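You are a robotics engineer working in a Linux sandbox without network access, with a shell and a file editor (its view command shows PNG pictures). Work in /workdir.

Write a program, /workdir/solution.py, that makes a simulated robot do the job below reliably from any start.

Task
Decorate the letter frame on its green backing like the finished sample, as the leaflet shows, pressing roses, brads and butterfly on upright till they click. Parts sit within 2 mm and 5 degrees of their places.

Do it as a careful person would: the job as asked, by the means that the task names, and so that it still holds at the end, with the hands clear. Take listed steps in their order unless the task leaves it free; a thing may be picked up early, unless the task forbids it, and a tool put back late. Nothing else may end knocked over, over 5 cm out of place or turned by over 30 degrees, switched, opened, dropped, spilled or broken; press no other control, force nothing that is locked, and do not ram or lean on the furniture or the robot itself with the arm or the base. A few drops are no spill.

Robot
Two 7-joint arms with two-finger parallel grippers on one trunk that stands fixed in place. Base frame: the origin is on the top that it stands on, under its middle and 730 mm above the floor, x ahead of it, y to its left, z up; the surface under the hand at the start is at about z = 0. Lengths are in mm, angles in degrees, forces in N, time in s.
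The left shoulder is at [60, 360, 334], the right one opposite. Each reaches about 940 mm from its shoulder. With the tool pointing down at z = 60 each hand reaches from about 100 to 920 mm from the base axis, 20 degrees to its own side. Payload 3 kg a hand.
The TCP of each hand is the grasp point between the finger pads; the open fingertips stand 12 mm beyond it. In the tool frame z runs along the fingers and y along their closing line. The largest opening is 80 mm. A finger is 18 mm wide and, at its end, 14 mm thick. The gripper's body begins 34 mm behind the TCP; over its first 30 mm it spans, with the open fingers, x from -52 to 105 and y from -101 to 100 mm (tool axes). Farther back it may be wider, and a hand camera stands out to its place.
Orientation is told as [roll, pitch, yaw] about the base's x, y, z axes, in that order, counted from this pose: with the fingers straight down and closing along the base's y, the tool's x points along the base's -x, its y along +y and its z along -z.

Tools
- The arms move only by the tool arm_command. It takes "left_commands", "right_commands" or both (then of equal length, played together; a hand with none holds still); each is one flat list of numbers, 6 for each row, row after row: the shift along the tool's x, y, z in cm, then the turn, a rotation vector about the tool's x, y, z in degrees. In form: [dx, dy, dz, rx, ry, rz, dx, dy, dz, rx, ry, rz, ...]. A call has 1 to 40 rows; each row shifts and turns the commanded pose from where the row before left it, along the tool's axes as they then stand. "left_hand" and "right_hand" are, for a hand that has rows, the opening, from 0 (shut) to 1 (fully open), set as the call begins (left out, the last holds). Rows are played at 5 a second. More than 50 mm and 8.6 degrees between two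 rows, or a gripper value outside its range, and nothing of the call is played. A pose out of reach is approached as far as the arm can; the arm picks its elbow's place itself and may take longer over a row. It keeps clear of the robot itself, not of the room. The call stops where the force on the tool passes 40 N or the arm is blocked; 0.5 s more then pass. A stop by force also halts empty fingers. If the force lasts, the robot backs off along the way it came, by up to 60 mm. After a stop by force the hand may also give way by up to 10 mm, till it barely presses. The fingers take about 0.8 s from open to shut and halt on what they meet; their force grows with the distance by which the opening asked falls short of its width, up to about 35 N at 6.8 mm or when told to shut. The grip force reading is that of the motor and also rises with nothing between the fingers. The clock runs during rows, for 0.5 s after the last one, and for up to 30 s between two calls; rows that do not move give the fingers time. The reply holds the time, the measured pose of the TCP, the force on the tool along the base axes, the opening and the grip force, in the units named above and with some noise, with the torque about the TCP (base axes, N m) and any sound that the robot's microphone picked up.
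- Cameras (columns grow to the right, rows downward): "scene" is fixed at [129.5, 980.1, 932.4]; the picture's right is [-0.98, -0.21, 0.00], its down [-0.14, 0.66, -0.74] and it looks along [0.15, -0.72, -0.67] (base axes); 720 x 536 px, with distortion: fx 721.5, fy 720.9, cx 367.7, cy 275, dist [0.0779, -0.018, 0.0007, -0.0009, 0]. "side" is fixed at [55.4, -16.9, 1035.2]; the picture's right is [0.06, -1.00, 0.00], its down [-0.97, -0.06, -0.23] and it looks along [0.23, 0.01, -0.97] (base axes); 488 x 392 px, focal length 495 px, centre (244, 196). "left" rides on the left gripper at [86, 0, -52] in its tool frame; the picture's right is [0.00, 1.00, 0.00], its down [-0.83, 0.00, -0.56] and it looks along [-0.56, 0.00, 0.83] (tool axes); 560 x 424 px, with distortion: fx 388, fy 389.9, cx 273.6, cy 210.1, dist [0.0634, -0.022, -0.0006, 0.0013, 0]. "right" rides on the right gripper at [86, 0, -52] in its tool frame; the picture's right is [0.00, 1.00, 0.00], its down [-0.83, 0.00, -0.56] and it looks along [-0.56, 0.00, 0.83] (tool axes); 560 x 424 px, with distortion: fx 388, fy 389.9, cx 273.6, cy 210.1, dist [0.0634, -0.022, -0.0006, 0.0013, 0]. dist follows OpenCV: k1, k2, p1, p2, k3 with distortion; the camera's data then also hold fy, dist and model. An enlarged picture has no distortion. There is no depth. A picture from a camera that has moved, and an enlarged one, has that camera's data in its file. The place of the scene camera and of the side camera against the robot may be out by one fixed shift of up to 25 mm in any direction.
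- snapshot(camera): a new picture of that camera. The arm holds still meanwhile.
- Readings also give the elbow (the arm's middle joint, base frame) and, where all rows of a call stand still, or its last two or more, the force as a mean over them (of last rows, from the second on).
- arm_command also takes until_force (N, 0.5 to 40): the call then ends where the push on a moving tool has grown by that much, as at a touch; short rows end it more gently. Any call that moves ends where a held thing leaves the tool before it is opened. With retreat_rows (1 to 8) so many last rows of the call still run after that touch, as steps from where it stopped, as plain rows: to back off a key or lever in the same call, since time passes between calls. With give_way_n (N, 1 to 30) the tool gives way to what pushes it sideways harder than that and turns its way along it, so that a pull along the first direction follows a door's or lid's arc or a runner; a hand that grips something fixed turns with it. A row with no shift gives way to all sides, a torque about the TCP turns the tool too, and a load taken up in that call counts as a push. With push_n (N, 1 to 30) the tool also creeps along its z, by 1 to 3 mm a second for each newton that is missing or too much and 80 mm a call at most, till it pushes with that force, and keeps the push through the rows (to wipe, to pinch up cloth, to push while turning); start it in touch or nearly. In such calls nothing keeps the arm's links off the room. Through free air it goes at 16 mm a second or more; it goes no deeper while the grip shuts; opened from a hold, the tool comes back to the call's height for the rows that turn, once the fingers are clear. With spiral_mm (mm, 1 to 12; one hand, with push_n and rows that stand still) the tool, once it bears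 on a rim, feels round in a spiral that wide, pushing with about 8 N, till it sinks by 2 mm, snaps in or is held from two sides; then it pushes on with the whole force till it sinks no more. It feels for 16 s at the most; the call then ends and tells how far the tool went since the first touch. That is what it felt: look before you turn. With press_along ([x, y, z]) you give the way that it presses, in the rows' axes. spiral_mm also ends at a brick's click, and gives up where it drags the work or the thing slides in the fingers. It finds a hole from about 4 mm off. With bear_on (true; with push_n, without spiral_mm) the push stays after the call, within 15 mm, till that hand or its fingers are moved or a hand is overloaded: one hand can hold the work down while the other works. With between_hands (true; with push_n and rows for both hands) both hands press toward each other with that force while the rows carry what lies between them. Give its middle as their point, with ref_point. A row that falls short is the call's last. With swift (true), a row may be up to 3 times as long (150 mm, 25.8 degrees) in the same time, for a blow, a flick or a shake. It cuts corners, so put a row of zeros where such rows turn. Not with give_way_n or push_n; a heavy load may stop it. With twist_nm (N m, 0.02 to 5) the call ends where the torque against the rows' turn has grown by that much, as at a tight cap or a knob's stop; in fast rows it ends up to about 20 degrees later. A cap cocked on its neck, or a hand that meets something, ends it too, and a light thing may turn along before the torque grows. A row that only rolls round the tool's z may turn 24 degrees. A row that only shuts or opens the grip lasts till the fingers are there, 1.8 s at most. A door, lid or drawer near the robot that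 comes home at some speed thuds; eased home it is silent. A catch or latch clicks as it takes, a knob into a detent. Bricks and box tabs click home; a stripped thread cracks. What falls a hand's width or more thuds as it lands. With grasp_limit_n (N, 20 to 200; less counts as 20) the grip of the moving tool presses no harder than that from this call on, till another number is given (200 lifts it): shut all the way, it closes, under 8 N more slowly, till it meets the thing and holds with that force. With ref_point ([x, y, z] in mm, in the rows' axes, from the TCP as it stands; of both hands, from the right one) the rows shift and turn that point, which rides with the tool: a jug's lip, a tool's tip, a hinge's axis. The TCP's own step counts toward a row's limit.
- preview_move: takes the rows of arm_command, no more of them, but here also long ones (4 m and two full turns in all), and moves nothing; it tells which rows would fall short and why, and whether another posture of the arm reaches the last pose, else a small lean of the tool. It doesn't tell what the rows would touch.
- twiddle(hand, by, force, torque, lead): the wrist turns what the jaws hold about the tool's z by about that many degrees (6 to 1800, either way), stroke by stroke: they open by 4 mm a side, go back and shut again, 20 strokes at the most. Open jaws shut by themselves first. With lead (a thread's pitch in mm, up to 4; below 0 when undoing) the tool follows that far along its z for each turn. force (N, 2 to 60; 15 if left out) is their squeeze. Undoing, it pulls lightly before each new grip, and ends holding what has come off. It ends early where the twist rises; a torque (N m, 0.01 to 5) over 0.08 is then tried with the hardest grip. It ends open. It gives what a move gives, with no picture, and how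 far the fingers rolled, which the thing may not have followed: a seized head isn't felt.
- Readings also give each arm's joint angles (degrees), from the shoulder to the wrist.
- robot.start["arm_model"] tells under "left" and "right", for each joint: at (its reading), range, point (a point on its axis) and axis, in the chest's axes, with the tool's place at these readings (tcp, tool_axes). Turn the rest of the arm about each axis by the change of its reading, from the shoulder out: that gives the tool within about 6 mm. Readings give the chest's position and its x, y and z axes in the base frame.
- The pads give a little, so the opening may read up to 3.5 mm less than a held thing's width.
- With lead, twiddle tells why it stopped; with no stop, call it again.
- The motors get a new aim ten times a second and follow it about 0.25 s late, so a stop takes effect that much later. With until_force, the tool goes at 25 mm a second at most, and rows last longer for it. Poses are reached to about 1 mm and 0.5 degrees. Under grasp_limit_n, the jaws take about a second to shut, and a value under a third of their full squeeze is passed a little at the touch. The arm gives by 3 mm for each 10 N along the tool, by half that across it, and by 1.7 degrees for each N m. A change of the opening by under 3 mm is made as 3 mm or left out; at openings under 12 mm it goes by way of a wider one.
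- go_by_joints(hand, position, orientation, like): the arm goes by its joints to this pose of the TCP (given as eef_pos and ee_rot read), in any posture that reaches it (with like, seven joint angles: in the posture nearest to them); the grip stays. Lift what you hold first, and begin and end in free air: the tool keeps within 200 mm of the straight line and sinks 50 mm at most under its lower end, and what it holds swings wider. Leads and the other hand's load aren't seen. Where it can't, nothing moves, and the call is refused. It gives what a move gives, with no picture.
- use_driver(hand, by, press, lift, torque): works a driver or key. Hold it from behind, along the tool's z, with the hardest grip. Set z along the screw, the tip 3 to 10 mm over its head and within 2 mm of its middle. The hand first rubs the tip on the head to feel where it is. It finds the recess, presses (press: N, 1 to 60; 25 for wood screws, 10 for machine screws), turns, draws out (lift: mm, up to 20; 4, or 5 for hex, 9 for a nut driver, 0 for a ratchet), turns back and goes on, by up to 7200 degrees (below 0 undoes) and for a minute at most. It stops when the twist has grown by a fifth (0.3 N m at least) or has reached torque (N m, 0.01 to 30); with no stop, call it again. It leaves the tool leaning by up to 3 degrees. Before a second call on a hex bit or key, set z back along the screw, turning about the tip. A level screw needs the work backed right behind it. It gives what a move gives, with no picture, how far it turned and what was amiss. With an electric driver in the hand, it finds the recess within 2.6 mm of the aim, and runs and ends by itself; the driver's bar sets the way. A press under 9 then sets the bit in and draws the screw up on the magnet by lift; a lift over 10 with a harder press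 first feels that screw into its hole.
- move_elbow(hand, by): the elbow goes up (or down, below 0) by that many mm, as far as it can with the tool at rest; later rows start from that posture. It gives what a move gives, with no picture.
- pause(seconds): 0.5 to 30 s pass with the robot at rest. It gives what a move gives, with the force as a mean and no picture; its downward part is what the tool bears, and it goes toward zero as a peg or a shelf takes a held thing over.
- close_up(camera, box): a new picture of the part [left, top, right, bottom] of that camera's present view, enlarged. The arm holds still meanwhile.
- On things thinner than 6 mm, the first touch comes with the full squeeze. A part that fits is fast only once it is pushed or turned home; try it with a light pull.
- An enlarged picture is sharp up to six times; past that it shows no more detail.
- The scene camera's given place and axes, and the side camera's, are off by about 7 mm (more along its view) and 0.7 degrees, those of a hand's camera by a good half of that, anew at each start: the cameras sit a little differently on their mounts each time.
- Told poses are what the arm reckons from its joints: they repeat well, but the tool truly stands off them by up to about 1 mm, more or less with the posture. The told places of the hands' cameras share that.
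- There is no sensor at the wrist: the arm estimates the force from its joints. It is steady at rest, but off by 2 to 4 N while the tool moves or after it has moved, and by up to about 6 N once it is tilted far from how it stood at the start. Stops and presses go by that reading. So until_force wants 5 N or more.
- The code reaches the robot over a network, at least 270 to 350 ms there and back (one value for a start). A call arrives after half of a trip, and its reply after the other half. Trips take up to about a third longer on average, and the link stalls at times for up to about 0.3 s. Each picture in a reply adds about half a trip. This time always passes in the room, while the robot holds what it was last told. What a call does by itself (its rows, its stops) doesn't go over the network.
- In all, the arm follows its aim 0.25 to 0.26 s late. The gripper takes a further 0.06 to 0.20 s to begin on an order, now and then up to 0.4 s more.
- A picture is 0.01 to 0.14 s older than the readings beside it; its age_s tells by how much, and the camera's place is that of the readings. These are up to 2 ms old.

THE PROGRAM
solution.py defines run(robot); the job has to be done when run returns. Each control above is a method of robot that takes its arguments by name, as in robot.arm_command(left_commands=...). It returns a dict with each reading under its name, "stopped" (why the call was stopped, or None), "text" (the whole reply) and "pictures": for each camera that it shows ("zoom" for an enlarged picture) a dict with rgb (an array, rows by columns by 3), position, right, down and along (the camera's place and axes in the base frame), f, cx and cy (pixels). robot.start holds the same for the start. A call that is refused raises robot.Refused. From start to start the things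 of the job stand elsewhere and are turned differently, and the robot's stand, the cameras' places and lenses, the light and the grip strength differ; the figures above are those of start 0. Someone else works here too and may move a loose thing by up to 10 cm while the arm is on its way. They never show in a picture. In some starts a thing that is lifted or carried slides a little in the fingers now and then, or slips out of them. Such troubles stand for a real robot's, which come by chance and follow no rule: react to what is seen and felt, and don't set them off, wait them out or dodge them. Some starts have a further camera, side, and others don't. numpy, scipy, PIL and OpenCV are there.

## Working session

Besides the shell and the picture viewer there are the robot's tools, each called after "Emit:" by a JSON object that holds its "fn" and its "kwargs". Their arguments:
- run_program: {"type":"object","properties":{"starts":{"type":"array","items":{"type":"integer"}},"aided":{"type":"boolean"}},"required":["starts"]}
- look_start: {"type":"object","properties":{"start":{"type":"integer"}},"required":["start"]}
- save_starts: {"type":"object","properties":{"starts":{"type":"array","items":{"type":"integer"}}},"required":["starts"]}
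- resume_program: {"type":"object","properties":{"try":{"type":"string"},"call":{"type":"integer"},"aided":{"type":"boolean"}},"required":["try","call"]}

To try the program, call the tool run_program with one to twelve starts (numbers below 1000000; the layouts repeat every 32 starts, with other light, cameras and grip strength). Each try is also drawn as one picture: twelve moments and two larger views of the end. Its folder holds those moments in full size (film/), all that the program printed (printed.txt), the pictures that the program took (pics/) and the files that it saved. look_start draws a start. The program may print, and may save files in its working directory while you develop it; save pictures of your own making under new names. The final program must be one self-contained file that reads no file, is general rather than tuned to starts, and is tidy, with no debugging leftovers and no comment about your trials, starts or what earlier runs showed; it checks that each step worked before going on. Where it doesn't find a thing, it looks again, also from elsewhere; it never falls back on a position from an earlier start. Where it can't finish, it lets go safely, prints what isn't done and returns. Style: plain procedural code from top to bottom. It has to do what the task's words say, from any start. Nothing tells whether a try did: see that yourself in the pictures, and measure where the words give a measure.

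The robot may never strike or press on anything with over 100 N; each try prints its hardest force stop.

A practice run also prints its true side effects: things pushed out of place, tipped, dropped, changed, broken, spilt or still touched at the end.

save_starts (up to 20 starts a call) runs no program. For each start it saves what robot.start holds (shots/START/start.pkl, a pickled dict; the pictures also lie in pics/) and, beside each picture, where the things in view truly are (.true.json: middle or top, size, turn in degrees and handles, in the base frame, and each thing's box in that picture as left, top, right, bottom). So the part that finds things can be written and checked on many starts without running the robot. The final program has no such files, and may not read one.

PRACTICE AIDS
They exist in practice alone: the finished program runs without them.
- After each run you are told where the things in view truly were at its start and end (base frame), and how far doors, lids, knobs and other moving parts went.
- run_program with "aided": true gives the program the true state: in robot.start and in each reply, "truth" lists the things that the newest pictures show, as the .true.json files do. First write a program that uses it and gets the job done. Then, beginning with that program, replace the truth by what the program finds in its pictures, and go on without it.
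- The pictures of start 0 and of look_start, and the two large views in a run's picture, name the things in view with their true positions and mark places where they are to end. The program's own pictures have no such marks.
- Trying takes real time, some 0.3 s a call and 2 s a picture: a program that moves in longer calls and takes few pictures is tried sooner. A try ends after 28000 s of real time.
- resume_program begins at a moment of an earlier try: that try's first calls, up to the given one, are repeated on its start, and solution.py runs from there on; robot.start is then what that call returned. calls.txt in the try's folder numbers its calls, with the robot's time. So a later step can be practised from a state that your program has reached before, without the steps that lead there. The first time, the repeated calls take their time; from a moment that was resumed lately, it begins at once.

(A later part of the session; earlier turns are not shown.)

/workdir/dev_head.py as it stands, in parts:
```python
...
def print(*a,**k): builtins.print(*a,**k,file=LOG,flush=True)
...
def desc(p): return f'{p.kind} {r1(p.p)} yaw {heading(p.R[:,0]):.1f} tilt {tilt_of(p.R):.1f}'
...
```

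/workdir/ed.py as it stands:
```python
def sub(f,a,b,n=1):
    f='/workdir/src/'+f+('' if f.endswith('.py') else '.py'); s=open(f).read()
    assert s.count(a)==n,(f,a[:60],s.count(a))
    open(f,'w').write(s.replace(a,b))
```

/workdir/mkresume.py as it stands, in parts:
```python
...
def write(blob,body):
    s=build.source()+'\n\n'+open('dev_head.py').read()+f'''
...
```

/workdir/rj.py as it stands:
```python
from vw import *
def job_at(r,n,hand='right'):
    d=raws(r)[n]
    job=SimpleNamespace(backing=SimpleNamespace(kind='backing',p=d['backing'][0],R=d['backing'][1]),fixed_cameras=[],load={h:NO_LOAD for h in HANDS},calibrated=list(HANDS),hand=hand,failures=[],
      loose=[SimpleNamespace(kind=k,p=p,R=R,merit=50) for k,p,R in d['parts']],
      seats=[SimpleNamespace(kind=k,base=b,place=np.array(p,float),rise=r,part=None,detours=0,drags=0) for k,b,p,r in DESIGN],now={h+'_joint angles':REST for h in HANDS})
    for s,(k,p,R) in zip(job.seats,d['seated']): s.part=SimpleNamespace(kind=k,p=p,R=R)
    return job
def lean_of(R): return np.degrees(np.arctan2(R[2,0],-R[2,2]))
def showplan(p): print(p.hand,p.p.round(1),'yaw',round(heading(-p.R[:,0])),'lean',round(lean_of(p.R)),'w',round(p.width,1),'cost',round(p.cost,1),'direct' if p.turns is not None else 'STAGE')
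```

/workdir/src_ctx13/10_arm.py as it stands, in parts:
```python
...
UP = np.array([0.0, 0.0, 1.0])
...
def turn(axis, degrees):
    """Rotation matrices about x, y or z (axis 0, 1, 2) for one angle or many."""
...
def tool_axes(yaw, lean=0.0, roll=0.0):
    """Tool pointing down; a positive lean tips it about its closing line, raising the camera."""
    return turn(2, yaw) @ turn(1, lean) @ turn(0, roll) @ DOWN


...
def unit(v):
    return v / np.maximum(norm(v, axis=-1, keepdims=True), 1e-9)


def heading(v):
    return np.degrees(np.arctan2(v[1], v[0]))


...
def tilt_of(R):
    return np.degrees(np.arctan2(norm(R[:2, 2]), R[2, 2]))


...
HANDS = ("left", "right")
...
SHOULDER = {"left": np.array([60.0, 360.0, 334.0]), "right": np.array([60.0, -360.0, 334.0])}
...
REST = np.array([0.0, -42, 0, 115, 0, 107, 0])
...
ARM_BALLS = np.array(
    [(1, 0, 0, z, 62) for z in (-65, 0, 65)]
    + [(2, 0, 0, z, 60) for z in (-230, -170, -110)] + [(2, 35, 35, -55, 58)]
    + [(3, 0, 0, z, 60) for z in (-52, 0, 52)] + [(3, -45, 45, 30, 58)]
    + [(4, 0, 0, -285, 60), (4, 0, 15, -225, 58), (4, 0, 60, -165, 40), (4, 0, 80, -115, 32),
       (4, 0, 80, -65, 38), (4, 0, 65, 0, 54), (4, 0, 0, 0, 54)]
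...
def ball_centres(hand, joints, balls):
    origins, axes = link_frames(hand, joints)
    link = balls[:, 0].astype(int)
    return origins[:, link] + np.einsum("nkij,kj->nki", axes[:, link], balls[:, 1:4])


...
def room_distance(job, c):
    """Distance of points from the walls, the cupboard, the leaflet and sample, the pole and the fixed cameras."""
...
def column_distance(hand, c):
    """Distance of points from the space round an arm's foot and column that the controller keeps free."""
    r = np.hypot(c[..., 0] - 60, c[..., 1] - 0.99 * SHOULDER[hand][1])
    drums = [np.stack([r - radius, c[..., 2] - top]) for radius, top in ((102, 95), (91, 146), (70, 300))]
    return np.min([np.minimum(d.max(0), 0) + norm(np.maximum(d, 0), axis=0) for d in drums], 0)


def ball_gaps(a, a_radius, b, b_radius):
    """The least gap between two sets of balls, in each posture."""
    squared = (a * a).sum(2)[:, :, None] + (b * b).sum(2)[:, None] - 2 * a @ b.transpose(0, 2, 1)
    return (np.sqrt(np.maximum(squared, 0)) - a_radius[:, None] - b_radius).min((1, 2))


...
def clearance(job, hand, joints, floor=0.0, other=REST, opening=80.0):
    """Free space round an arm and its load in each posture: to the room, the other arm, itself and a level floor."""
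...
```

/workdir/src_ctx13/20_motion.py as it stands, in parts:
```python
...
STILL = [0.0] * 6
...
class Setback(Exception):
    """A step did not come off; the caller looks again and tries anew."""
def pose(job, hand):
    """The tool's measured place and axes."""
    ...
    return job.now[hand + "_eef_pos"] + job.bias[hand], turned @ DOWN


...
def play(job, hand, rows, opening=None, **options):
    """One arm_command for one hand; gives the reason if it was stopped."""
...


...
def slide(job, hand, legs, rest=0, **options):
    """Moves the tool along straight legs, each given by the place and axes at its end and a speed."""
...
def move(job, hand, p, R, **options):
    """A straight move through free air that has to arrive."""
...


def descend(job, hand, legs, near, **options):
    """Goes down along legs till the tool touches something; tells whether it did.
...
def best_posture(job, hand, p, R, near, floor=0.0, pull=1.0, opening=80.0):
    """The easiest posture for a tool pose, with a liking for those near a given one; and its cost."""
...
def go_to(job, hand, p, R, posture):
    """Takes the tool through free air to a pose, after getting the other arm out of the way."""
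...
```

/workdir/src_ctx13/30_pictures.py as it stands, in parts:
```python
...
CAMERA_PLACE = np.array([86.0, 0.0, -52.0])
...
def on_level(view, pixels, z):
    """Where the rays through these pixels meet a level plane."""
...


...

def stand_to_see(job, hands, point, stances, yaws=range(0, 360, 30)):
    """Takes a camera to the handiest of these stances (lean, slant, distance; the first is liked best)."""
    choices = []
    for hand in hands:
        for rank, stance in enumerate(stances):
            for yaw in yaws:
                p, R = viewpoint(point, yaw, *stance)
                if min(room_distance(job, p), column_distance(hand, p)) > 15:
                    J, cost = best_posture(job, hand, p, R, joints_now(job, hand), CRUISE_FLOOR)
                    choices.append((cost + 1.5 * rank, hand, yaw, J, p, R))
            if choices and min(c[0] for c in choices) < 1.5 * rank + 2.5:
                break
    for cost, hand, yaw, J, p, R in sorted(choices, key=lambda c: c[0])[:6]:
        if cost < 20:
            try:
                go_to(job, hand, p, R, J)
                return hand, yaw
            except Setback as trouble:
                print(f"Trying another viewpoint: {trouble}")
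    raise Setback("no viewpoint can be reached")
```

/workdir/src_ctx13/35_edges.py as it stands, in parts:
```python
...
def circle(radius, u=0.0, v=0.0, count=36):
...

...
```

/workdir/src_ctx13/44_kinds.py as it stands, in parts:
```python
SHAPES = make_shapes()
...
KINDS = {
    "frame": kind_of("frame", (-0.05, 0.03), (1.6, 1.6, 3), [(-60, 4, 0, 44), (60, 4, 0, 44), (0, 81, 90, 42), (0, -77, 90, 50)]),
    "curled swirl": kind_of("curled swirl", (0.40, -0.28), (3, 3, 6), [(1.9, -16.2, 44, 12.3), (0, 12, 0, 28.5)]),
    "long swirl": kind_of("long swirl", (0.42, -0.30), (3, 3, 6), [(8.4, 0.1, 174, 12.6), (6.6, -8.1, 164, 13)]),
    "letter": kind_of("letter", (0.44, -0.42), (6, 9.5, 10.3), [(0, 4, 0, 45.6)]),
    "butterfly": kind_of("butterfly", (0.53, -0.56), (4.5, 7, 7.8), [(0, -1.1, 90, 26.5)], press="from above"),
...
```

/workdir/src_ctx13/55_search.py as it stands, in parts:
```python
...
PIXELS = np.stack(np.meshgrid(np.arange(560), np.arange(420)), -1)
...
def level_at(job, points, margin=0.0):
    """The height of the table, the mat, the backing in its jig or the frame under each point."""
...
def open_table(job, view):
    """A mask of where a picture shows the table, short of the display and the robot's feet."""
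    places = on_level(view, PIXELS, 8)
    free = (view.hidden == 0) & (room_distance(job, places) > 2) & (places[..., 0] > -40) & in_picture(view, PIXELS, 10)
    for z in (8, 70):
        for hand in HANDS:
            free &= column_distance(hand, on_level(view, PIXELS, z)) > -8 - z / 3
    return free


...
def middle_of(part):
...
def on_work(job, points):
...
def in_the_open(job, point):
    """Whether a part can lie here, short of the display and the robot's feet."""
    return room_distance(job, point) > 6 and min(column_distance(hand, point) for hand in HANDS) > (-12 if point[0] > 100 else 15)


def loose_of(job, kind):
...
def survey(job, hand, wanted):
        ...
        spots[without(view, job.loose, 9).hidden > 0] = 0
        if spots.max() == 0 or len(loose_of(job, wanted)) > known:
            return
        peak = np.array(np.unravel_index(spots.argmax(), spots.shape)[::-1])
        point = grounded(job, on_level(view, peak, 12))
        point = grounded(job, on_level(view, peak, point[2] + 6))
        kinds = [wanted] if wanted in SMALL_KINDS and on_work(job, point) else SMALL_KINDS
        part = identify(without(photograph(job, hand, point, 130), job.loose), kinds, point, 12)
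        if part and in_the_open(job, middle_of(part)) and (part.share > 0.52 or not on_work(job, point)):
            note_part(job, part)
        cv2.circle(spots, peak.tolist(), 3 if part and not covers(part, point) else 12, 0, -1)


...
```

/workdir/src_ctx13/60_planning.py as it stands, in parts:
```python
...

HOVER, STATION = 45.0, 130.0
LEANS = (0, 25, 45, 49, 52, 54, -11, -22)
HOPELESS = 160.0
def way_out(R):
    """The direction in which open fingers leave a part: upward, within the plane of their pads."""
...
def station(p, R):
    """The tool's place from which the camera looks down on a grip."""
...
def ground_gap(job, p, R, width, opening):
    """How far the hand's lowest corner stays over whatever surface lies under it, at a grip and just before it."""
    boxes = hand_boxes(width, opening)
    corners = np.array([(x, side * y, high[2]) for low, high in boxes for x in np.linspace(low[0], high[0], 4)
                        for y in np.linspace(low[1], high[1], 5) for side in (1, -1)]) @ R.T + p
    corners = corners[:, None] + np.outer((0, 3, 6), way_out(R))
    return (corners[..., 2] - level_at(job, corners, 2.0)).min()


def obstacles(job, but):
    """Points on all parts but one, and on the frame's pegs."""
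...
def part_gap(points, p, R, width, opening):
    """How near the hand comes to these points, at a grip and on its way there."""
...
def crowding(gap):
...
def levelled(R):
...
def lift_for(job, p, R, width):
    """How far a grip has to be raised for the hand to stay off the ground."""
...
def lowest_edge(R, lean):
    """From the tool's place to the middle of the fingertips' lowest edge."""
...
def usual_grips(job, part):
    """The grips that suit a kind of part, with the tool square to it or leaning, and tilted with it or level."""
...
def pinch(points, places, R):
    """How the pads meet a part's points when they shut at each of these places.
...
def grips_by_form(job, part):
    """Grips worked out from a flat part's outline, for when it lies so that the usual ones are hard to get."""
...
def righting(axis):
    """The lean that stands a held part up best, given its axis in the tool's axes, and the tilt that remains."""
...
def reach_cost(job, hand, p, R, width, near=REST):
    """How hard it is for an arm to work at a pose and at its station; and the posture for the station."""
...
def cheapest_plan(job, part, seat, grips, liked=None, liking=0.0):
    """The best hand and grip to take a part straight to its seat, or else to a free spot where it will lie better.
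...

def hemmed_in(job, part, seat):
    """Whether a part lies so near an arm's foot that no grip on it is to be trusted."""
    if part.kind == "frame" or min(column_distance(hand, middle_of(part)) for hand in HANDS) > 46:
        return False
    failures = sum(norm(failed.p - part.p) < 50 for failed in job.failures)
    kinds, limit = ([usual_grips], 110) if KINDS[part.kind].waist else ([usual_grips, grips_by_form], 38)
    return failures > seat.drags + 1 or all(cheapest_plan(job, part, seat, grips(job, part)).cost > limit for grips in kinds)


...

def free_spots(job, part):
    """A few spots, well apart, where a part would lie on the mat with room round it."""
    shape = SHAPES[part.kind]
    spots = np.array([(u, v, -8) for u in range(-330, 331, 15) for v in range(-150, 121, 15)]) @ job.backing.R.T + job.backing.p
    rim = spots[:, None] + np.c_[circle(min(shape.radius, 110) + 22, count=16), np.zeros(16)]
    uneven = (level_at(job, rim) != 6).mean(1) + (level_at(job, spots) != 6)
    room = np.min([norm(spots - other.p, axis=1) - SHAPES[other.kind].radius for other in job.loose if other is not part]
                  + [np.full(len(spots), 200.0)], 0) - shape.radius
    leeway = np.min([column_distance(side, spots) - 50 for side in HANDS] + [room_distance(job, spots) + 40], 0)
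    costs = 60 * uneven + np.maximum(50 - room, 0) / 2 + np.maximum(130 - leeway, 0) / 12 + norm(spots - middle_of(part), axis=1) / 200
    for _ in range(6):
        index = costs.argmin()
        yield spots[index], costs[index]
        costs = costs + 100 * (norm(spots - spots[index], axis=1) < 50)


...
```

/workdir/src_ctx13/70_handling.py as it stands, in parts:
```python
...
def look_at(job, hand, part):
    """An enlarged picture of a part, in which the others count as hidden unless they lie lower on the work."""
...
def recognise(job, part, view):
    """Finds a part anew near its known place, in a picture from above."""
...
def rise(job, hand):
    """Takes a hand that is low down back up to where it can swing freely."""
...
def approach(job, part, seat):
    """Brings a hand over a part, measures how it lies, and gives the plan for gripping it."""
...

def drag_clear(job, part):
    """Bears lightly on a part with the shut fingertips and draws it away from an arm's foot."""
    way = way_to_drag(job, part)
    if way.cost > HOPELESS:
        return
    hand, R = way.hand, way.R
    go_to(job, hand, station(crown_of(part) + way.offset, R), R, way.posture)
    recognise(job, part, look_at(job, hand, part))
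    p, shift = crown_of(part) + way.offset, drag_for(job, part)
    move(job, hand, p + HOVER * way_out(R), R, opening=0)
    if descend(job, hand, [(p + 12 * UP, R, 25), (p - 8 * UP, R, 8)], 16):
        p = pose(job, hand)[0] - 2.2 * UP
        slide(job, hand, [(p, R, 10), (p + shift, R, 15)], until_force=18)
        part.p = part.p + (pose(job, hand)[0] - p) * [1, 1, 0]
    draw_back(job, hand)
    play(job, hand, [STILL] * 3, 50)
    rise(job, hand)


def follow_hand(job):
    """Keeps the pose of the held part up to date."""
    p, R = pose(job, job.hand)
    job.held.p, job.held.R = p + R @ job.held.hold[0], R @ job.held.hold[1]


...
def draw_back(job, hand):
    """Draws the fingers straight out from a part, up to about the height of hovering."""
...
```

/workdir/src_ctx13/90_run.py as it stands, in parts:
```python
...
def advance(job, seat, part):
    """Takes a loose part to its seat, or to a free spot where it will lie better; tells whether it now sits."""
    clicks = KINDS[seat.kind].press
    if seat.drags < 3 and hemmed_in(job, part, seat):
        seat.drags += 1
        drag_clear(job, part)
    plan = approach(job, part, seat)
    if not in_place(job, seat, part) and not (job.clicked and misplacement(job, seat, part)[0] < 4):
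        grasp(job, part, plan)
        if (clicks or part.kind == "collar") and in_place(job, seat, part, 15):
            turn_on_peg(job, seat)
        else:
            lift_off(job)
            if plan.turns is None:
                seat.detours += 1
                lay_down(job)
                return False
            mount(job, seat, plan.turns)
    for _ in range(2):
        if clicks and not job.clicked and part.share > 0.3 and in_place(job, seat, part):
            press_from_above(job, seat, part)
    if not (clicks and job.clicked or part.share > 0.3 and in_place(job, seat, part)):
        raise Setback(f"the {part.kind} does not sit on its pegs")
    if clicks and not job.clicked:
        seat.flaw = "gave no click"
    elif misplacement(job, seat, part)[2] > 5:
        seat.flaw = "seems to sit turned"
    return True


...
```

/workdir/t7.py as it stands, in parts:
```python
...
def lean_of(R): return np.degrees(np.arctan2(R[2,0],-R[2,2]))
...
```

```bash
cd /workdir && sed -n '1,13p' runs/034_start143/log.txt | cut -c1-230; sed -n '382,396p' runs/035_start161/log.txt | cut -c1-230;  sed -n '1310,1324p' runs/035_start161/log.txt | cut -c1-230
```

```text
drag curled swirl [168.7,-280.4,0.6] yaw -172.3 tilt 21.5 left [168.9,-281.3,14.7] [3.1,0.3,14.7] yaw 6 lean 49 cost 3.4 shift [-0.1,30.0,0.0]
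  [1] t296.1 go_ r [339.9,-359.5,607.9] [0.0,-0.1,-0.1] F[-0.6,0.8,-0.4] o49.6/0.1 [-0,-42,0,115,0,107,-0]  
  [2] t297.9 go_ l [419.6,122.8,502.6] [2.8,9.4,-2.9] F[-0.7,0.2,0.0] o79.9/0.0 [19,-17,11,110,5,96,26]  
  [3] t300.8 go_ l [234.8,-274.3,136.1] [0.0,49.3,5.7] F[0.1,0.5,0.4] o79.9/0.0 [40,49,30,87,25,69,57]  
  [4] t301.8 arm l [235.5,-274.1,136.3] [-0.1,49.3,5.6] F[0.3,0.6,0.3] o79.9/0.1   
ident 1 1 [167.0,-281.0,0.0] curled swirl [169.8,-282.6,1.2] yaw -171.8 tilt 21.0 m102 s0.79 o0.04
  [6] t304.9 arm l [191.3,-281.2,70.6] [-0.1,49.3,5.7] F[-0.8,0.2,0.5] o0.0/31.8  {'left_hand': 0.0} 
  [7] t309.6 arm l [173.8,-283.7,29.4] [0.0,48.9,5.8] F[-1.3,0.2,1.7] o0.0/31.7  {'until_force': 8.0} stopped in row 19 (left hand): the force on the tool changed by as much as was asked; the commanded pose now lies on the row's l
  [8] t312.6 arm l [173.9,-253.3,28.0] [-0.2,49.1,5.6] F[-1.6,-2.6,3.4] o0.0/31.3  {'until_force': 18} 
  [9] t314.6 arm l [194.2,-249.8,72.7] [0.0,49.1,5.7] F[0.3,0.1,0.0] o0.0/32.4   
  [10] t316.5 arm l [194.1,-249.8,72.8] [0.0,49.1,5.7] F[0.4,0.1,0.0] o50.3/0.1  {'left_hand': 0.62} 
  [11] t318.1 arm l [237.1,-245.4,133.3] [0.0,49.1,5.7] F[0.2,0.9,0.1] o50.3/0.0   
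plan curled swirl left [162.2,-251.8,19.5] yaw 26 lean 45 w 58.8 cost 44.7 STAGE
drag long swirl [139.8,-451.0,0.3] yaw -141.1 tilt 15.2 right [135.1,-452.2,13.5] [3.6,-2.6,14.3] yaw -36 lean 54 cost 7.3 shift [-0.0,-30.0,0.0]
  [391] t693.7 go_ r [310.6,-554.2,157.9] [48.5,0.5,39.5] F[-2.9,2.4,0.0] o30.4/0.0 [24,21,-65,137,20,86,-99]  
  [392] t696.2 go_ r [192.8,-494.3,131.0] [-0.1,53.9,-35.9] F[-1.9,0.9,-0.7] o30.4/0.0 [57,71,-82,153,44,101,-55]  
  [393] t697.2 arm r [192.8,-494.3,131.0] [0.1,54.0,-35.7] F[-1.9,1.0,-0.7] o30.4/0.1   
ident 281 1 [140.0,-450.0,0.0] long swirl [140.2,-450.7,-0.0] yaw -141.8 tilt 7.1 m43 s0.52 o0.12
ident 281 11 [140.0,-450.0,0.0] long swirl [140.2,-450.7,-0.0] yaw -141.8 tilt 7.1 m43 s0.52 o0.12
  [395] t702.8 arm r [154.6,-467.2,66.3] [0.1,54.0,-35.8] F[-2.1,0.8,3.5] o0.0/0.6  {'right_hand': 0.0} 
  [396] t707.5 arm r [137.8,-455.0,24.4] [0.1,54.0,-35.8] F[-2.5,2.7,4.3] o0.0/0.9  {'until_force': 8.0} stopped in row 19 (right hand): the force on the tool changed by as much as was asked; the commanded pose now lies on the row
  [397] t710.9 arm r [138.2,-484.0,24.0] [0.4,54.2,-35.6] F[-1.4,5.5,8.4] o0.0/1.3  {'until_force': 18} 
  [398] t713.2 arm r [157.1,-497.4,68.4] [0.1,54.0,-35.8] F[-2.8,2.0,0.0] o0.0/1.2   
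  [399] t715.3 arm r [157.1,-497.3,68.4] [0.1,54.0,-35.8] F[-2.6,1.9,0.0] o49.8/0.1  {'right_hand': 0.62} 
  [400] t717.0 arm r [195.5,-525.9,133.1] [0.1,54.0,-35.8] F[-3.2,2.4,0.3] o49.8/0.0   
plan long swirl right [132.3,-478.9,17.7] yaw -72 lean 46 w 13 cost 22.8 STAGE
  [401] t722.8 go_ r [161.8,-533.2,126.2] [-5.8,46.2,-72.1] F[0.0,2.2,0.7] o49.8/0.1 [38,72,-85,155,51,103,-43]  
  [402] t723.9 arm r [162.3,-532.9,126.3] [-5.8,46.2,-71.8] F[0.2,0.0,1.7] o49.8/0.1   
drag curled swirl [136.4,-459.0,-0.2] yaw -4.0 tilt 1.4 right [134.3,-458.2,9.9] [0.5,-4.4,14.3] yaw -83 lean 54 cost 5.6 shift [15.1,-25.9,0.0]
  [1180] t2095.0 go_ r [189.7,-473.2,115.8] [-28.6,76.0,-101.9] F[-0.1,1.7,-0.2] o40.8/0.1 [9,41,-58,146,34,103,-17]  
  [1181] t2096.8 go_ r [143.1,-530.5,127.7] [0.4,54.1,-82.7] F[0.3,0.5,-0.7] o40.8/0.2 [24,69,-83,152,50,109,-43]  
  [1182] t2097.9 arm r [143.1,-530.5,127.7] [0.3,54.2,-82.8] F[0.4,1.3,-0.3] o40.8/0.1   
ident 570 1 [136.0,-459.0,0.0] curled swirl [136.0,-459.0,-0.3] yaw -5.1 tilt 3.6 m40 s0.51 o0.10
ident 570 11 [136.0,-459.0,0.0] curled swirl [136.0,-459.0,-0.3] yaw -5.1 tilt 3.6 m40 s0.51 o0.10
  [1184] t2103.3 arm r [137.4,-483.2,63.9] [0.1,54.1,-83.0] F[1.2,-1.1,-1.0] o8.0/0.1  {'right_hand': 0.0} 
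  [1185] t2108.4 arm r [133.9,-462.5,19.0] [0.1,54.0,-83.0] F[-1.0,0.5,1.5] o0.0/0.1  {'until_force': 8.0} stopped in row 20 (right hand): the force on the tool changed by as much as was asked; the commanded pose now lies on the r
  [1186] t2112.1 arm r [146.1,-483.6,18.8] [-0.3,54.3,-82.9] F[-1.8,-0.5,3.1] o0.0/0.1  {'until_force': 18} stopped in row 13 (right hand): the force on the tool changed by as much as was asked; the commanded pose now lies on the 
  [1187] t2114.2 arm r [149.6,-505.5,61.0] [-0.1,54.0,-82.8] F[-0.2,0.7,0.4] o0.0/0.1   
  [1188] t2116.0 arm r [149.6,-505.5,60.9] [-0.1,54.0,-82.8] F[-0.3,0.8,0.4] o49.8/0.0  {'right_hand': 0.62} 
  [1189] t2118.3 arm r [155.7,-556.7,132.8] [-0.2,54.0,-82.8] F[-0.1,-0.2,0.5] o49.8/0.1   
plan curled swirl right [150.2,-499.1,17.6] yaw -47 lean 46 w 12.3 cost 19.9 STAGE
  [1190] t2120.8 go_ r [185.0,-549.6,126.4] [4.1,46.4,-46.9] F[-2.4,1.5,-0.4] o49.8/0.0 [41,70,-84,151,48,98,-55]  
  [1191] t2121.8 arm r [185.3,-549.5,126.2] [4.1,46.4,-46.9] F[-2.2,2.0,0.9] o49.8/0.0   
```

```bash
cd /workdir && cat > t33.py <<'EOF'
from rj import *
def plan_view(job,c,marks=()):
    S=5; N=700; im=np.full((N,N,3),255,np.uint8)
    px=lambda P:np.int32(np.c_[-(P[...,1].ravel()-c[1]),-(P[...,0].ravel()-c[0])]*S+N/2)
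    g=np.stack(np.meshgrid(np.arange(N),np.arange(N)),-1); W=np.stack([c[0]-(g[...,1]-N/2)/S,c[1]-(g[...,0]-N/2)/S,np.zeros((N,N))],-1)
    im[level_at(job,W)>3]=(200,225,200); im[np.minimum(*[column_distance(h,W) for h in HANDS])<0]=(170,170,170)
    for p in job.loose:
        P=SHAPES[p.kind].walls@p.R.T+p.p
        for q,z in zip(px(P),P[:,2]): cv2.circle(im,tuple(q.tolist()),1,(int(np.clip(255-z*12,0,255)),0,int(np.clip(z*12,0,255))),-1)
    for P,col in marks: cv2.polylines(im,[px(np.array(P))],True,col,1)
    return im
if __name__=='__main__':
  ims=[]
  for r,n,k in (('035_start161',47,'curled swirl'),('035_start175',55,'curled swirl'),('035_start186',132,'pearl')):
    job=job_at(r,n); part=min(loose_of(job,k),key=lambda p:min(column_distance(h,p.p) for h in HANDS))
    print(desc(part)); ims.append(plan_view(job,middle_of(part)))
  cv2.imwrite('v/a.png',cv2.resize(np.hstack(ims),None,fx=.75,fy=.75,interpolation=cv2.INTER_AREA))
EOF
python3 t33.py
```

```text
curled swirl [ 164.5 -423.     3.8] yaw -161.2 tilt 23.0
curled swirl [ 169.3 -282.2    3.2] yaw -169.5 tilt 23.1
pearl [163.9 303.9   1.3] yaw 11.1 tilt 29.3
```

View /workdir/v/a.png

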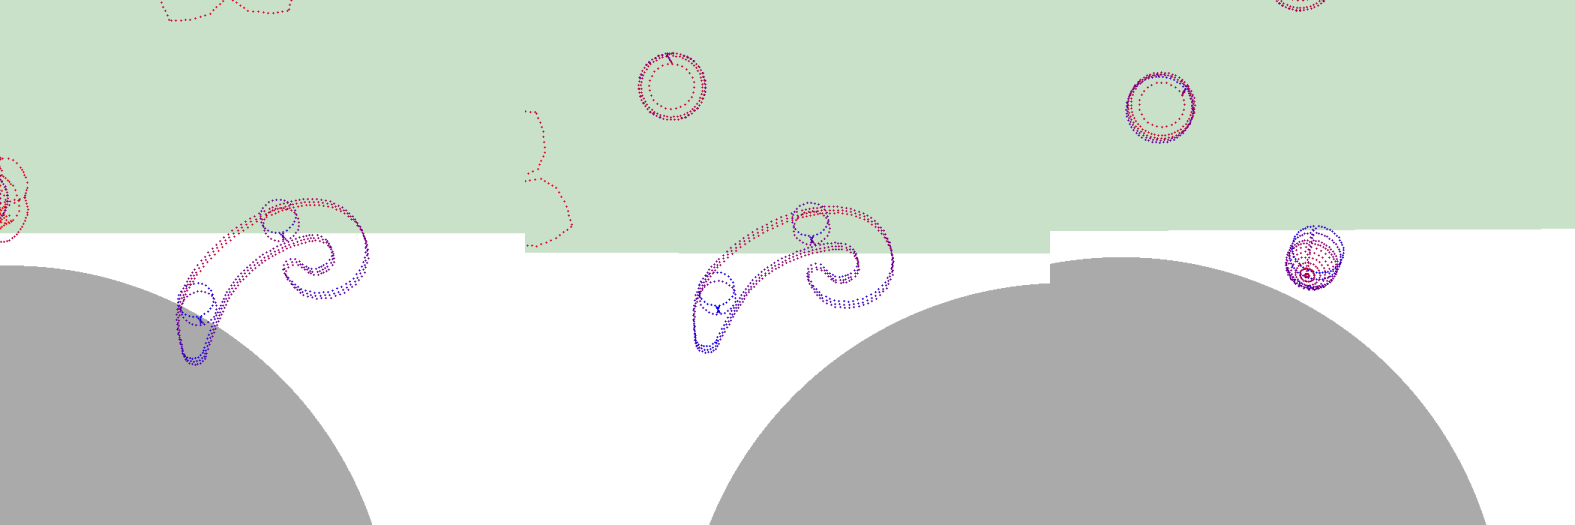

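```bash
cd /workdir
cat > e1.py <<'EOF'
from ed import sub
import re
s=open('src/60_planning.py').read()
a=s.index('def hemmed_in'); b=s.index('def free_spots')
s=s[:a]+'''def foot_distance(point):
    return min(column_distance(hand, point) for hand in HANDS)


def hemmed_in(job, part, seat):
    """Whether a part lies so near an arm's foot that no grip on it is to be trusted."""
    if part.kind == "frame" or seat.nudges == 3 or foot_distance(middle_of(part)) > 46:
        return False
    if sum(norm(failed.p - part.p) < 50 for failed in job.failures) > seat.nudges + 1:
        return True
    if KINDS[part.kind].waist:
        return cheapest_plan(job, part, seat, usual_grips(job, part)).cost > 78
    return tilt_of(part.R) > 16 or all(cheapest_plan(job, part, seat, grips(job, part)).cost > 38 for grips in (usual_grips, grips_by_form))


def shift_cost(job, part, shift, others):
    """How little a shift helps a part away from the arms' feet, off the mat's edge and past the other parts."""
    cloud = SHAPES[part.kind].cloud
    points = cloud @ part.R.T + part.p
    levels = level_at(job, points + shift)
    caught = (levels > np.maximum(level_at(job, points), points[:, 2] - 2)).any()
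    gap = min(norm(others[:, None, :2] - (points[::3] + shift * share)[:, :2], axis=2).min(initial=5.0) for share in (0.5, 1))
    return 0.7 * max(60 - foot_distance(middle_of(part) + shift), 0) + 30 * caught + 1.5 * np.ptp(levels[cloud[:, 2] < 1]) + crowding(gap)


def nudges(job, part):
    """The ways to push a part along with a finger's side: with the inside of an open one, or with the outside of a shut one."""
    points, others = SHAPES[part.kind].walls @ part.R.T + part.p, obstacles(job, part)
    for yaw, side in product(heading(job.backing.R[:, 1]) + np.arange(-90, 91, 15), (1, -1)):
        outward, along = turn(2, yaw)[:, 0], side * turn(2, yaw)[:, 1]
        if foot_distance(middle_of(part) + NUDGE * along) < foot_distance(middle_of(part)) + 8:
            continue
        base_cost = shift_cost(job, part, NUDGE * along, others)
        for lean, aside, (opening, face) in product((35, 45, 49, 54), (0, 2, 4, 8), ((80, -40), (0, 14))):
            R = tool_axes(yaw, lean)
            p = np.r_[middle_of(part)[:2], points[:, 2].min() + 1.5] + aside * outward - lowest_edge(R, lean)
            (middle,), (width,), _, _ = pinch(points, p[None], R)
            p += middle * R[:, 1] - (width / 2 + 3 + face) * along
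            way = [p + share * (NUDGE + 3) * along for share in (0, 0.5, 1)]
            lift = max(lift_for(job, place, R, opening) for place in way)
            bite = pinch(points, p[None] + lift * UP, R)[2][0]
            gaps = [part_gap(points, way[0] + lift * UP, R, opening, opening)] + [part_gap(others, place, R, opening, opening) for place in way]
            cost = base_cost + 12 * aside / SHAPES[part.kind].radius + 6 * max(3 - bite, 0) ** 1.5 + sum(map(crowding, gaps))
            yield SimpleNamespace(p=way[0] + lift * UP, end=way[-1] + lift * UP, R=R, opening=opening, cost=cost)


def best_nudge(job, part):
    """The nudge that helps most and is easy for an arm, with the hand and the posture for it."""
    best = SimpleNamespace(cost=HOPELESS)
    for nudge, hand in product(sorted(nudges(job, part), key=cost_of), job.calibrated):
        if nudge.cost < best.cost:
            cost, posture = reach_cost(job, hand, nudge.p, nudge.R, nudge.opening - 9)
            cost += nudge.cost + (hand != job.hand)
            if cost < best.cost:
                cost += reach_cost(job, hand, nudge.end, nudge.R, nudge.opening - 9, posture)[0]
                best = min(best, SimpleNamespace(**{**vars(nudge), "cost": cost}, hand=hand, posture=posture), key=cost_of)
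    if best.cost >= HOPELESS:
        raise Setback(f"there is no way to push the {part.kind} clear")
    return best


'''+s[b:]
s=s.replace('HOVER, STATION = 45.0, 130.0','HOVER, STATION, NUDGE = 45.0, 130.0, 42.0')
open('src/60_planning.py','w').write(s)
s=open('src/70_handling.py').read()
a=s.index('def drag_clear'); b=s.index('def follow_hand')
s=s[:a]+'''def nudge_clear(job, part):
    """Pushes a part away from an arm's foot with the side of a finger, and looks where it has got to."""
    rise(job, job.hand)
    nudge = best_nudge(job, part)
    go_to(job, nudge.hand, station(nudge.p, nudge.R), nudge.R, nudge.posture)
    recognise(job, part, look_at(job, nudge.hand, part))
    nudge = best_nudge(job, part)
    hand, p, R = nudge.hand, nudge.p, nudge.R
    go_to(job, hand, station(p, R), R, nudge.posture)
    move(job, hand, p + HOVER * way_out(R), R, opening=nudge.opening)
    descend(job, hand, [(p + 6 * way_out(R), R, 25), (p, R, 15)], 1.5)
    reached = pose(job, hand)[0]
    if norm(reached - p) < 4:
        slide(job, hand, [(nudge.end + max(reached[2] - p[2], 0) * UP, R, 15)], until_force=15)
        part.p = part.p + (pose(job, hand)[0] - reached) * [0.9, 0.9, 0]
        slide(job, hand, [(pose(job, hand)[0] - 3 * unit(nudge.end - p), R, 15)])
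    draw_back(job, hand)
    play(job, hand, [STILL] * 4, 80)
    rise(job, hand)
    recognise(job, part, look_at(job, hand, part))


'''+s[b:]
open('src/70_handling.py','w').write(s)
sub('90_run.py','''    if seat.drags < 3 and hemmed_in(job, part, seat):
        seat.drags += 1
        drag_clear(job, part)
    plan = approach(job, part, seat)
''','''    plan = None if hemmed_in(job, part, seat) else approach(job, part, seat)
    if not plan or hemmed_in(job, part, seat):
        seat.nudges += 1
        nudge_clear(job, part)
        return False
''',1)
sub('90_run.py','drags=0','nudges=0',1)
# A
sub('10_arm.py','''    r = np.hypot(c[..., 0] - 60, c[..., 1] - 0.99 * SHOULDER[hand][1])
    drums = [np.stack([r - radius, c[..., 2] - top]) for radius, top in ((102, 95), (91, 146), (70, 300))]
''','''    x, y = c[..., 0] - 60, c[..., 1] - 0.99 * SHOULDER[hand][1]
    drums = [np.stack([np.hypot(np.maximum(x, rear), y) - radius, c[..., 2] - top])
             for radius, top, rear in ((102, 95, 0), (91, 146, -np.inf), (70, 300, -np.inf))]
''',1)
sub('10_arm.py','''def ball_gaps(''','''def foot_distance(c):
    return np.minimum(*[column_distance(hand, c) for hand in HANDS])


def ball_gaps(''',1)
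sub('60_planning.py','''def foot_distance(point):
    return min(column_distance(hand, point) for hand in HANDS)


''','',1)
sub('55_search.py','''min(column_distance(hand, point) for hand in HANDS) >''','foot_distance(point) >',1)
sub('55_search.py','''        for hand in HANDS:
            free &= column_distance(hand, on_level(view, PIXELS, z)) > -8 - z / 3
''','''        free &= foot_distance(on_level(view, PIXELS, z)) > -8 - z / 3
''',1)
sub('60_planning.py','''np.min([column_distance(side, spots) - 50 for side in HANDS] + [room_distance(job, spots) + 40], 0)''','np.minimum(foot_distance(spots) - 50, room_distance(job, spots) + 40)',1)
sub('55_search.py','''        if part and in_the_open(job, middle_of(part)) and (part.share > 0.52 or not on_work(job, point)):
''','''        clear = part and (part.share > 0.76 or part.share > 0.52 and part.merit > 23)
        if part and in_the_open(job, middle_of(part)) and (clear or not on_work(job, point)):
''',1)
# B
sub('30_pictures.py','''def stand_to_see(''','''def sight_is_blocked(hand, posture, p, R, point):
    """Whether the arm's own upper links, or either column, stand between its camera and a point."""
    line, balls = np.linspace(p + R @ CAMERA_PLACE, point, 16), ARM_BALLS[ARM_BALLS[:, 0] <= 3]
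    gap = ball_gaps(ball_centres(hand, posture, balls), balls[:, 4], line[None], np.zeros(16))[0]
    return gap < 12 or foot_distance(line[:-2]).min() < min(foot_distance(point), 0) - 10


def stand_to_see(''',1)
sub('30_pictures.py','''                    choices.append((cost + 1.5 * rank,''','''                    cost += 10 * (cost < 20 and sight_is_blocked(hand, J, p, R, point))
                    choices.append((cost + 1.5 * rank,''',1)
sub('60_planning.py','''np.outer((0, 3, 6), way_out(R))''','''np.r_[np.outer((0, 3, 6), way_out(R)), np.outer((-4, -8), R[:, 2])]''',1)
EOF
python3 e1.py && sed -i 's/drags=0/nudges=0/' rj.py t7.py && sed -i "s/^hook('way_to_drag'.*/hook('best_nudge',lambda r,b,job,part:print('nudge',desc(part),r.hand,r1(r.p),r1(r.end),'o',r.opening,'yaw',round(heading(-r.R[:,0])),'lean',round(np.degrees(np.arctan2(r.R[2,0],-r.R[2,2]))),'cost',round(r.cost,1)))/" dev_head.py && python3 build.py dev_head.py && head -5 vw.py inst.py && cat > t34.py <<'EOF'
from t33 import *
import time
ims=[]
for r,n,k in (('035_start161',47,'curled swirl'),('035_start175',55,'curled swirl'),('035_start186',132,'pearl')):
    job=job_at(r,n); part=min(loose_of(job,k),key=lambda p:min(column_distance(h,p.p) for h in HANDS)); seat=next(s for s in job.seats if s.kind==k and not s.part)
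    t=time.time(); print(desc(part),'hemmed',hemmed_in(job,part,seat),round(time.time()-t,1)); t=time.time()
    g=best_nudge(job,part); print(g.hand,g.p.round(1),g.end.round(1),g.opening,'yaw',round(heading(-g.R[:,0])),'lean',round(lean_of(g.R)),'cost',round(g.cost,1),'time',round(time.time()-t,1))
    print('  clear',[clearance(job,g.hand,best_posture(job,g.hand,q,g.R,REST,-40,.3,g.opening)[0][None],-40,opening=g.opening).round(1) for q in(g.p,g.end)],'pinch',pinch(SHAPES[k].walls@part.R.T+part.p,g.p[None],g.R))
    marks=[(q+np.array([(x,s*(g.opening/2+y),12) for x,y in((-9,0),(-9,14),(9,14),(9,0))])@g.R.T,c) for q,c in((g.p,(0,0,0)),(g.end,(0,160,255))) for s in(1,-1)]
    ims.append(plan_view(job,(g.p+g.end)/2,marks))
    part.p=part.p+(g.end-g.p)*.93
    for flat in (0,1):
        if flat: part.R=levelled(part.R); part.p[2]=0
        for gr in (usual_grips,)+(() if KINDS[k].waist else (grips_by_form,)):
            pl=cheapest_plan(job,part,seat,gr(job,part))
            if pl.cost<160: print('   after',flat,gr.__name__,'bite',pinch(SHAPES[k].walls@part.R.T+part.p,pl.p[None],pl.R)[2].round(1),end=' '); showplan(pl)
cv2.imwrite('v/a.png',cv2.resize(np.hstack(ims),None,fx=.75,fy=.75,interpolation=cv2.INTER_AREA))
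EOF
OMP_NUM_THREADS=1 python3 t34.py
```

```text
==> vw.py <==
import build,pickle,cv2,glob,numpy as np,sys
from montage import montage
S=build.load(); globals().update({k:v for k,v in S.__dict__.items() if not k.startswith('__')})
np.set_printoptions(suppress=True,linewidth=170,precision=2)
_C={}

==> inst.py <==
from data import *
import mod1
KIND={'crackled frame':'frame','dotted letter':'letter','curled swirl':'curled swirl','long swirl':'long swirl','leaf collar':'collar','cream frame rose':'cream rose','pink frame rose':'pink rose','teal frame rose':'teal rose','bronze butterfly':'butterfly','brass letter brad':'brass brad','steel letter brad':'steel brad','pearl brad':'pearl'}
SH=make_shapes()
def origin(t):
curled swirl [ 164.5 -423.     3.8] yaw -161.2 tilt 23.0 hemmed True 0.0
right [ 160.4 -450.    21.5] [ 137.9 -489.    21.5] 80 yaw -30 lean 49 cost 62.1 time 1.7
  clear [array([10.5]), array([22.1])] pinch (array([17.33], dtype=float32), array([36.59], dtype=float32), array([0.34], dtype=float32), array([0.22], dtype=float32))
   after 0 usual_grips bite [-0.2] right [ 139.  -446.7   20.4] yaw -27 lean 52 w 12.3 cost 72.3 STAGE
   after 0 grips_by_form bite [3.6] right [ 143.9 -476.1   19.4] yaw -89 lean 54 w 26.7 cost 34.9 STAGE
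   after 1 usual_grips bite [1.8] right [ 148.6 -473.6   21.5] yaw -71 lean 49 w 28.5 cost 38.4 STAGE
   after 1 grips_by_form bite [2.2] right [ 148.2 -477.5   21.5] yaw -90 lean 49 w 26.9 cost 41.8 STAGE
curled swirl [ 169.3 -282.2    3.2] yaw -169.5 tilt 23.1 hemmed True 0.0
left [ 186.8 -284.1   29.8] [ 230.2 -295.8   29.8] 80 yaw 75 lean 35 cost 84.1 time 1.8
  clear [array([2.8]), array([25.4])] pinch (array([8.6], dtype=float32), array([5.45], dtype=float32), array([-0.34], dtype=float32), array([1.31], dtype=float32))
   after 0 usual_grips bite [-0.4] right [ 207.1 -280.    21.3] yaw -36 lean 52 w 12.3 cost 78.9 STAGE
   after 0 grips_by_form bite [1.4] left [ 208.5 -309.6   21.5] yaw 60 lean 25 w 25.7 cost 72.5 STAGE
   after 1 usual_grips bite [2.1] right [ 208.1 -279.8   21.3] yaw -36 lean 52 w 12.3 cost 76.3 STAGE
   after 1 grips_by_form bite [2.2] left [ 211.9 -308.4   21.5] yaw 70 lean 25 w 26.3 cost 46.1 STAGE
pearl [163.9 303.9   1.3] yaw 11.1 tilt 29.3 hemmed True 0.9
right [157.8 275.   21.5] [146.3 231.5  21.5] 80 yaw -15 lean 49 cost 62.4 time 1.6
  clear [array([0.6]), array([11.8])] pinch (array([30.02], dtype=float32), array([13.96], dtype=float32), array([2.06], dtype=float32), array([0.05], dtype=float32))
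   after 0 usual_grips bite [5.3] right [153.9 263.2  16.9] yaw -23 lean 49 w 14.0 cost 31.8 STAGE
   after 1 usual_grips bite [5.3] right [156.1 262.   17.2] yaw -26 lean 49 w 14 cost 21.4 STAGE
```

```bash
cd /workdir && cat > t35.py <<'EOF'
from t33 import *
import time
for r,n,k in (('035_start161',47,'curled swirl'),('035_start175',55,'curled swirl'),('035_start186',132,'pearl')):
    job=job_at(r,n); part=min(loose_of(job,k),key=lambda p:min(column_distance(h,p.p) for h in HANDS)); seat=next(s for s in job.seats if s.kind==k and not s.part)
    print(desc(part)); pts=SHAPES[k].walls@part.R.T+part.p; oth=obstacles(job,part)
    rows=[]
    for g in list(usual_grips(job,part))+([] if KINDS[k].waist else list(grips_by_form(job,part))):
        if g.cost>60: continue
        for h in HANDS:
            if foot_distance(g.p+g.R@[87,0,-54])<15: continue
            c,J=reach_cost(job,h,g.p,g.R,g.width)
            if c<200: rows.append((g.cost+c,h,g,c))
    for t,h,g,c in sorted(rows,key=lambda r:r[0])[:5]: print('  grip',h,g.p.round(1),'yaw',round(heading(-g.R[:,0])),'lean',round(lean_of(g.R)),'w',round(g.width,1),'own',round(g.cost,1),'reach',round(c,1),'bite',pinch(pts,g.p[None],g.R)[2].round(1),'tilt left',round(righting((g.R.T@part.R)[:,2])[1]))
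    rows=[]
    for g in nudges(job,part):
        for h in HANDS:
            if foot_distance(g.p+g.R@[87,0,-54])<15 or g.cost>90: continue
            c,J=reach_cost(job,h,g.p,g.R,g.opening-9)
            if c<200: rows.append((g.cost+c,h,g,c))
    for t,h,g,c in sorted(rows,key=lambda r:r[0])[:7]: print('  nudge',h,g.p.round(1),(g.end-g.p).round(),'o',g.opening,'yaw',round(heading(-g.R[:,0])),'lean',round(lean_of(g.R)),'own',round(g.cost,1),'shift',round(shift_cost(job,part,(g.end-g.p)*42/45,oth),1),'reach',round(c,1),'bite',pinch(pts,g.p[None],g.R)[2].round(1),'gap',round(part_gap(pts,g.p,g.R,g.opening,g.opening),1))
EOF
OMP_NUM_THREADS=1 python3 t35.py
```

```text
curled swirl [ 164.5 -423.     3.8] yaw -161.2 tilt 23.0
  grip right [ 165.1 -442.8   19.6] yaw -80 lean 52 w 27.1 own 15.7 reach 8.0 bite [3.] tilt left 13
  grip right [ 166.1 -443.7   19.8] yaw -71 lean 49 w 27.9 own 17.5 reach 7.7 bite [2.7] tilt left 14
  grip right [ 166.8 -441.7   19.9] yaw -61 lean 49 w 28.7 own 18.1 reach 7.2 bite [2.6] tilt left 15
  grip right [ 165.1 -442.8   19.8] yaw -80 lean 52 w 27.1 own 17.4 reach 8.0 bite [2.8] tilt left 13
  grip right [ 166.1 -443.7   19.8] yaw -71 lean 49 w 27.9 own 18.1 reach 7.7 bite [2.6] tilt left 14
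  nudge right [ 160.4 -450.    21.5] [-23. -39.   0.] o 80 yaw -30 lean 49 own 54.9 shift 21.0 reach 4.9 bite [0.3] gap 4.1
  nudge right [ 159.7 -449.2   21.6] [-23. -39.   0.] o 80 yaw -30 lean 45 own 51.6 shift 21.0 reach 12.0 bite [0.3] gap 4.1
  nudge right [ 167.9 -447.7   21.5] [-12. -43.   0.] o 80 yaw -15 lean 49 own 61.6 shift 14.2 reach 4.4 bite [-0.1] gap 4.8
  nudge right [ 167.  -446.8   21.6] [-12. -43.   0.] o 80 yaw -15 lean 45 own 60.1 shift 14.2 reach 7.3 bite [-0.3] gap 4.9
  nudge right [ 157.5 -447.2   21.5] [-23. -39.   0.] o 80 yaw -30 lean 49 own 61.7 shift 21.0 reach 6.5 bite [-0.3] gap 4.0
  nudge right [ 163.5 -444.6   21.6] [-12. -43.   0.] o 80 yaw -15 lean 45 own 60.2 shift 14.2 reach 9.1 bite [0.] gap 4.5
  nudge right [ 155.9 -445.9   21.5] [-23. -39.   0.] o 80 yaw -30 lean 49 own 72.2 shift 21.0 reach 7.3 bite [-0.9] gap 3.8
curled swirl [ 169.3 -282.2    3.2] yaw -169.5 tilt 23.1
  grip left [ 161.7 -280.2   21.9] yaw 21 lean 49 w 58.7 own 27.2 reach 8.3 bite [1.6] tilt left 19
  grip right [ 161.7 -280.2   21.9] yaw 21 lean 49 w 58.7 own 27.2 reach 10.4 bite [1.6] tilt left 19
  grip left [ 171.5 -293.    21.3] yaw 60 lean 52 w 25.4 own 32.0 reach 6.3 bite [1.5] tilt left 23
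  grip left [ 164.5 -278.7   19.4] yaw 35 lean 49 w 58.3 own 30.2 reach 8.4 bite [1.5] tilt left 19
  grip right [ 171.5 -293.    21.3] yaw 60 lean 52 w 25.4 own 32.0 reach 7.1 bite [1.5] tilt left 23
  nudge left [ 192.6 -318.1   28.1] [-22.  39.   0.] o 0 yaw 30 lean 45 own 73.1 shift 15.3 reach 4.8 bite [-0.9] gap 4.8
  nudge left [ 194.3 -317.1   28.1] [-22.  39.   0.] o 0 yaw 30 lean 45 own 76.6 shift 15.3 reach 4.1 bite [-0.8] gap 5.5
  nudge right [ 192.6 -318.1   28.1] [-22.  39.   0.] o 0 yaw 30 lean 45 own 73.1 shift 15.3 reach 8.1 bite [-0.9] gap 4.8
  nudge left [ 186.8 -284.1   29.8] [ 43. -12.   0.] o 80 yaw 75 lean 35 own 73.7 shift 30.9 reach 8.5 bite [-0.3] gap 10.9
  nudge left [ 192.9 -289.9   29.8] [ 43. -12.   0.] o 80 yaw 75 lean 35 own 76.9 shift 30.9 reach 6.4 bite [-0.6] gap 9.2
  nudge right [ 194.3 -317.1   28.1] [-22.  39.   0.] o 0 yaw 30 lean 45 own 76.6 shift 15.3 reach 7.3 bite [-0.8] gap 5.5
  nudge left [ 167.  -273.    21.6] [-12.  43.   0.] o 80 yaw 15 lean 45 own 82.2 shift 17.6 reach 5.1 bite [0.7] gap 3.0
pearl [163.9 303.9   1.3] yaw 11.1 tilt 29.3
  grip right [166.7 304.1  20.4] yaw -4 lean 52 w 14 own 9.7 reach 49.8 bite [0.3] tilt left 29
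  grip left [166.7 304.1  20.4] yaw -4 lean 52 w 14 own 9.7 reach 52.6 bite [0.3] tilt left 29
  grip right [166.8 302.4  22.7] yaw -26 lean 54 w 14 own 42.0 reach 20.5 bite [0.7] tilt left 31
  grip left [166.8 302.4  22.7] yaw -26 lean 54 w 14 own 42.0 reach 22.3 bite [0.7] tilt left 31
  grip right [166.3 302.6  21.3] yaw -26 lean 52 w 14 own 9.6 reach 55.1 bite [1.3] tilt left 29
  nudge right [157.8 275.   21.5] [-11. -44.   0.] o 80 yaw -15 lean 49 own 34.6 shift 23.6 reach 25.7 bite [2.1] gap 3.0
  nudge left [157.8 275.   21.5] [-11. -44.   0.] o 80 yaw -15 lean 49 own 34.6 shift 23.6 reach 28.8 bite [2.1] gap 3.0
  nudge right [159.7 274.5  21.5] [-11. -44.   0.] o 80 yaw -15 lean 49 own 55.8 shift 23.6 reach 8.8 bite [0.6] gap 3.3
  nudge right [159.  274.7  22.7] [-11. -44.   0.] o 80 yaw -15 lean 54 own 49.9 shift 23.6 reach 15.0 bite [0.8] gap 3.2
  nudge left [159.  274.7  22.7] [-11. -44.   0.] o 80 yaw -15 lean 54 own 49.9 shift 23.6 reach 16.9 bite [0.8] gap 3.2
  nudge left [159.7 274.5  21.5] [-11. -44.   0.] o 80 yaw -15 lean 49 own 55.8 shift 23.6 reach 11.8 bite [0.6] gap 3.3
  nudge right [155.9 275.5  21.5] [-11. -44.   0.] o 80 yaw -15 lean 49 own 26.8 shift 23.6 reach 42.6 bite [2.6] gap 3.0
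```

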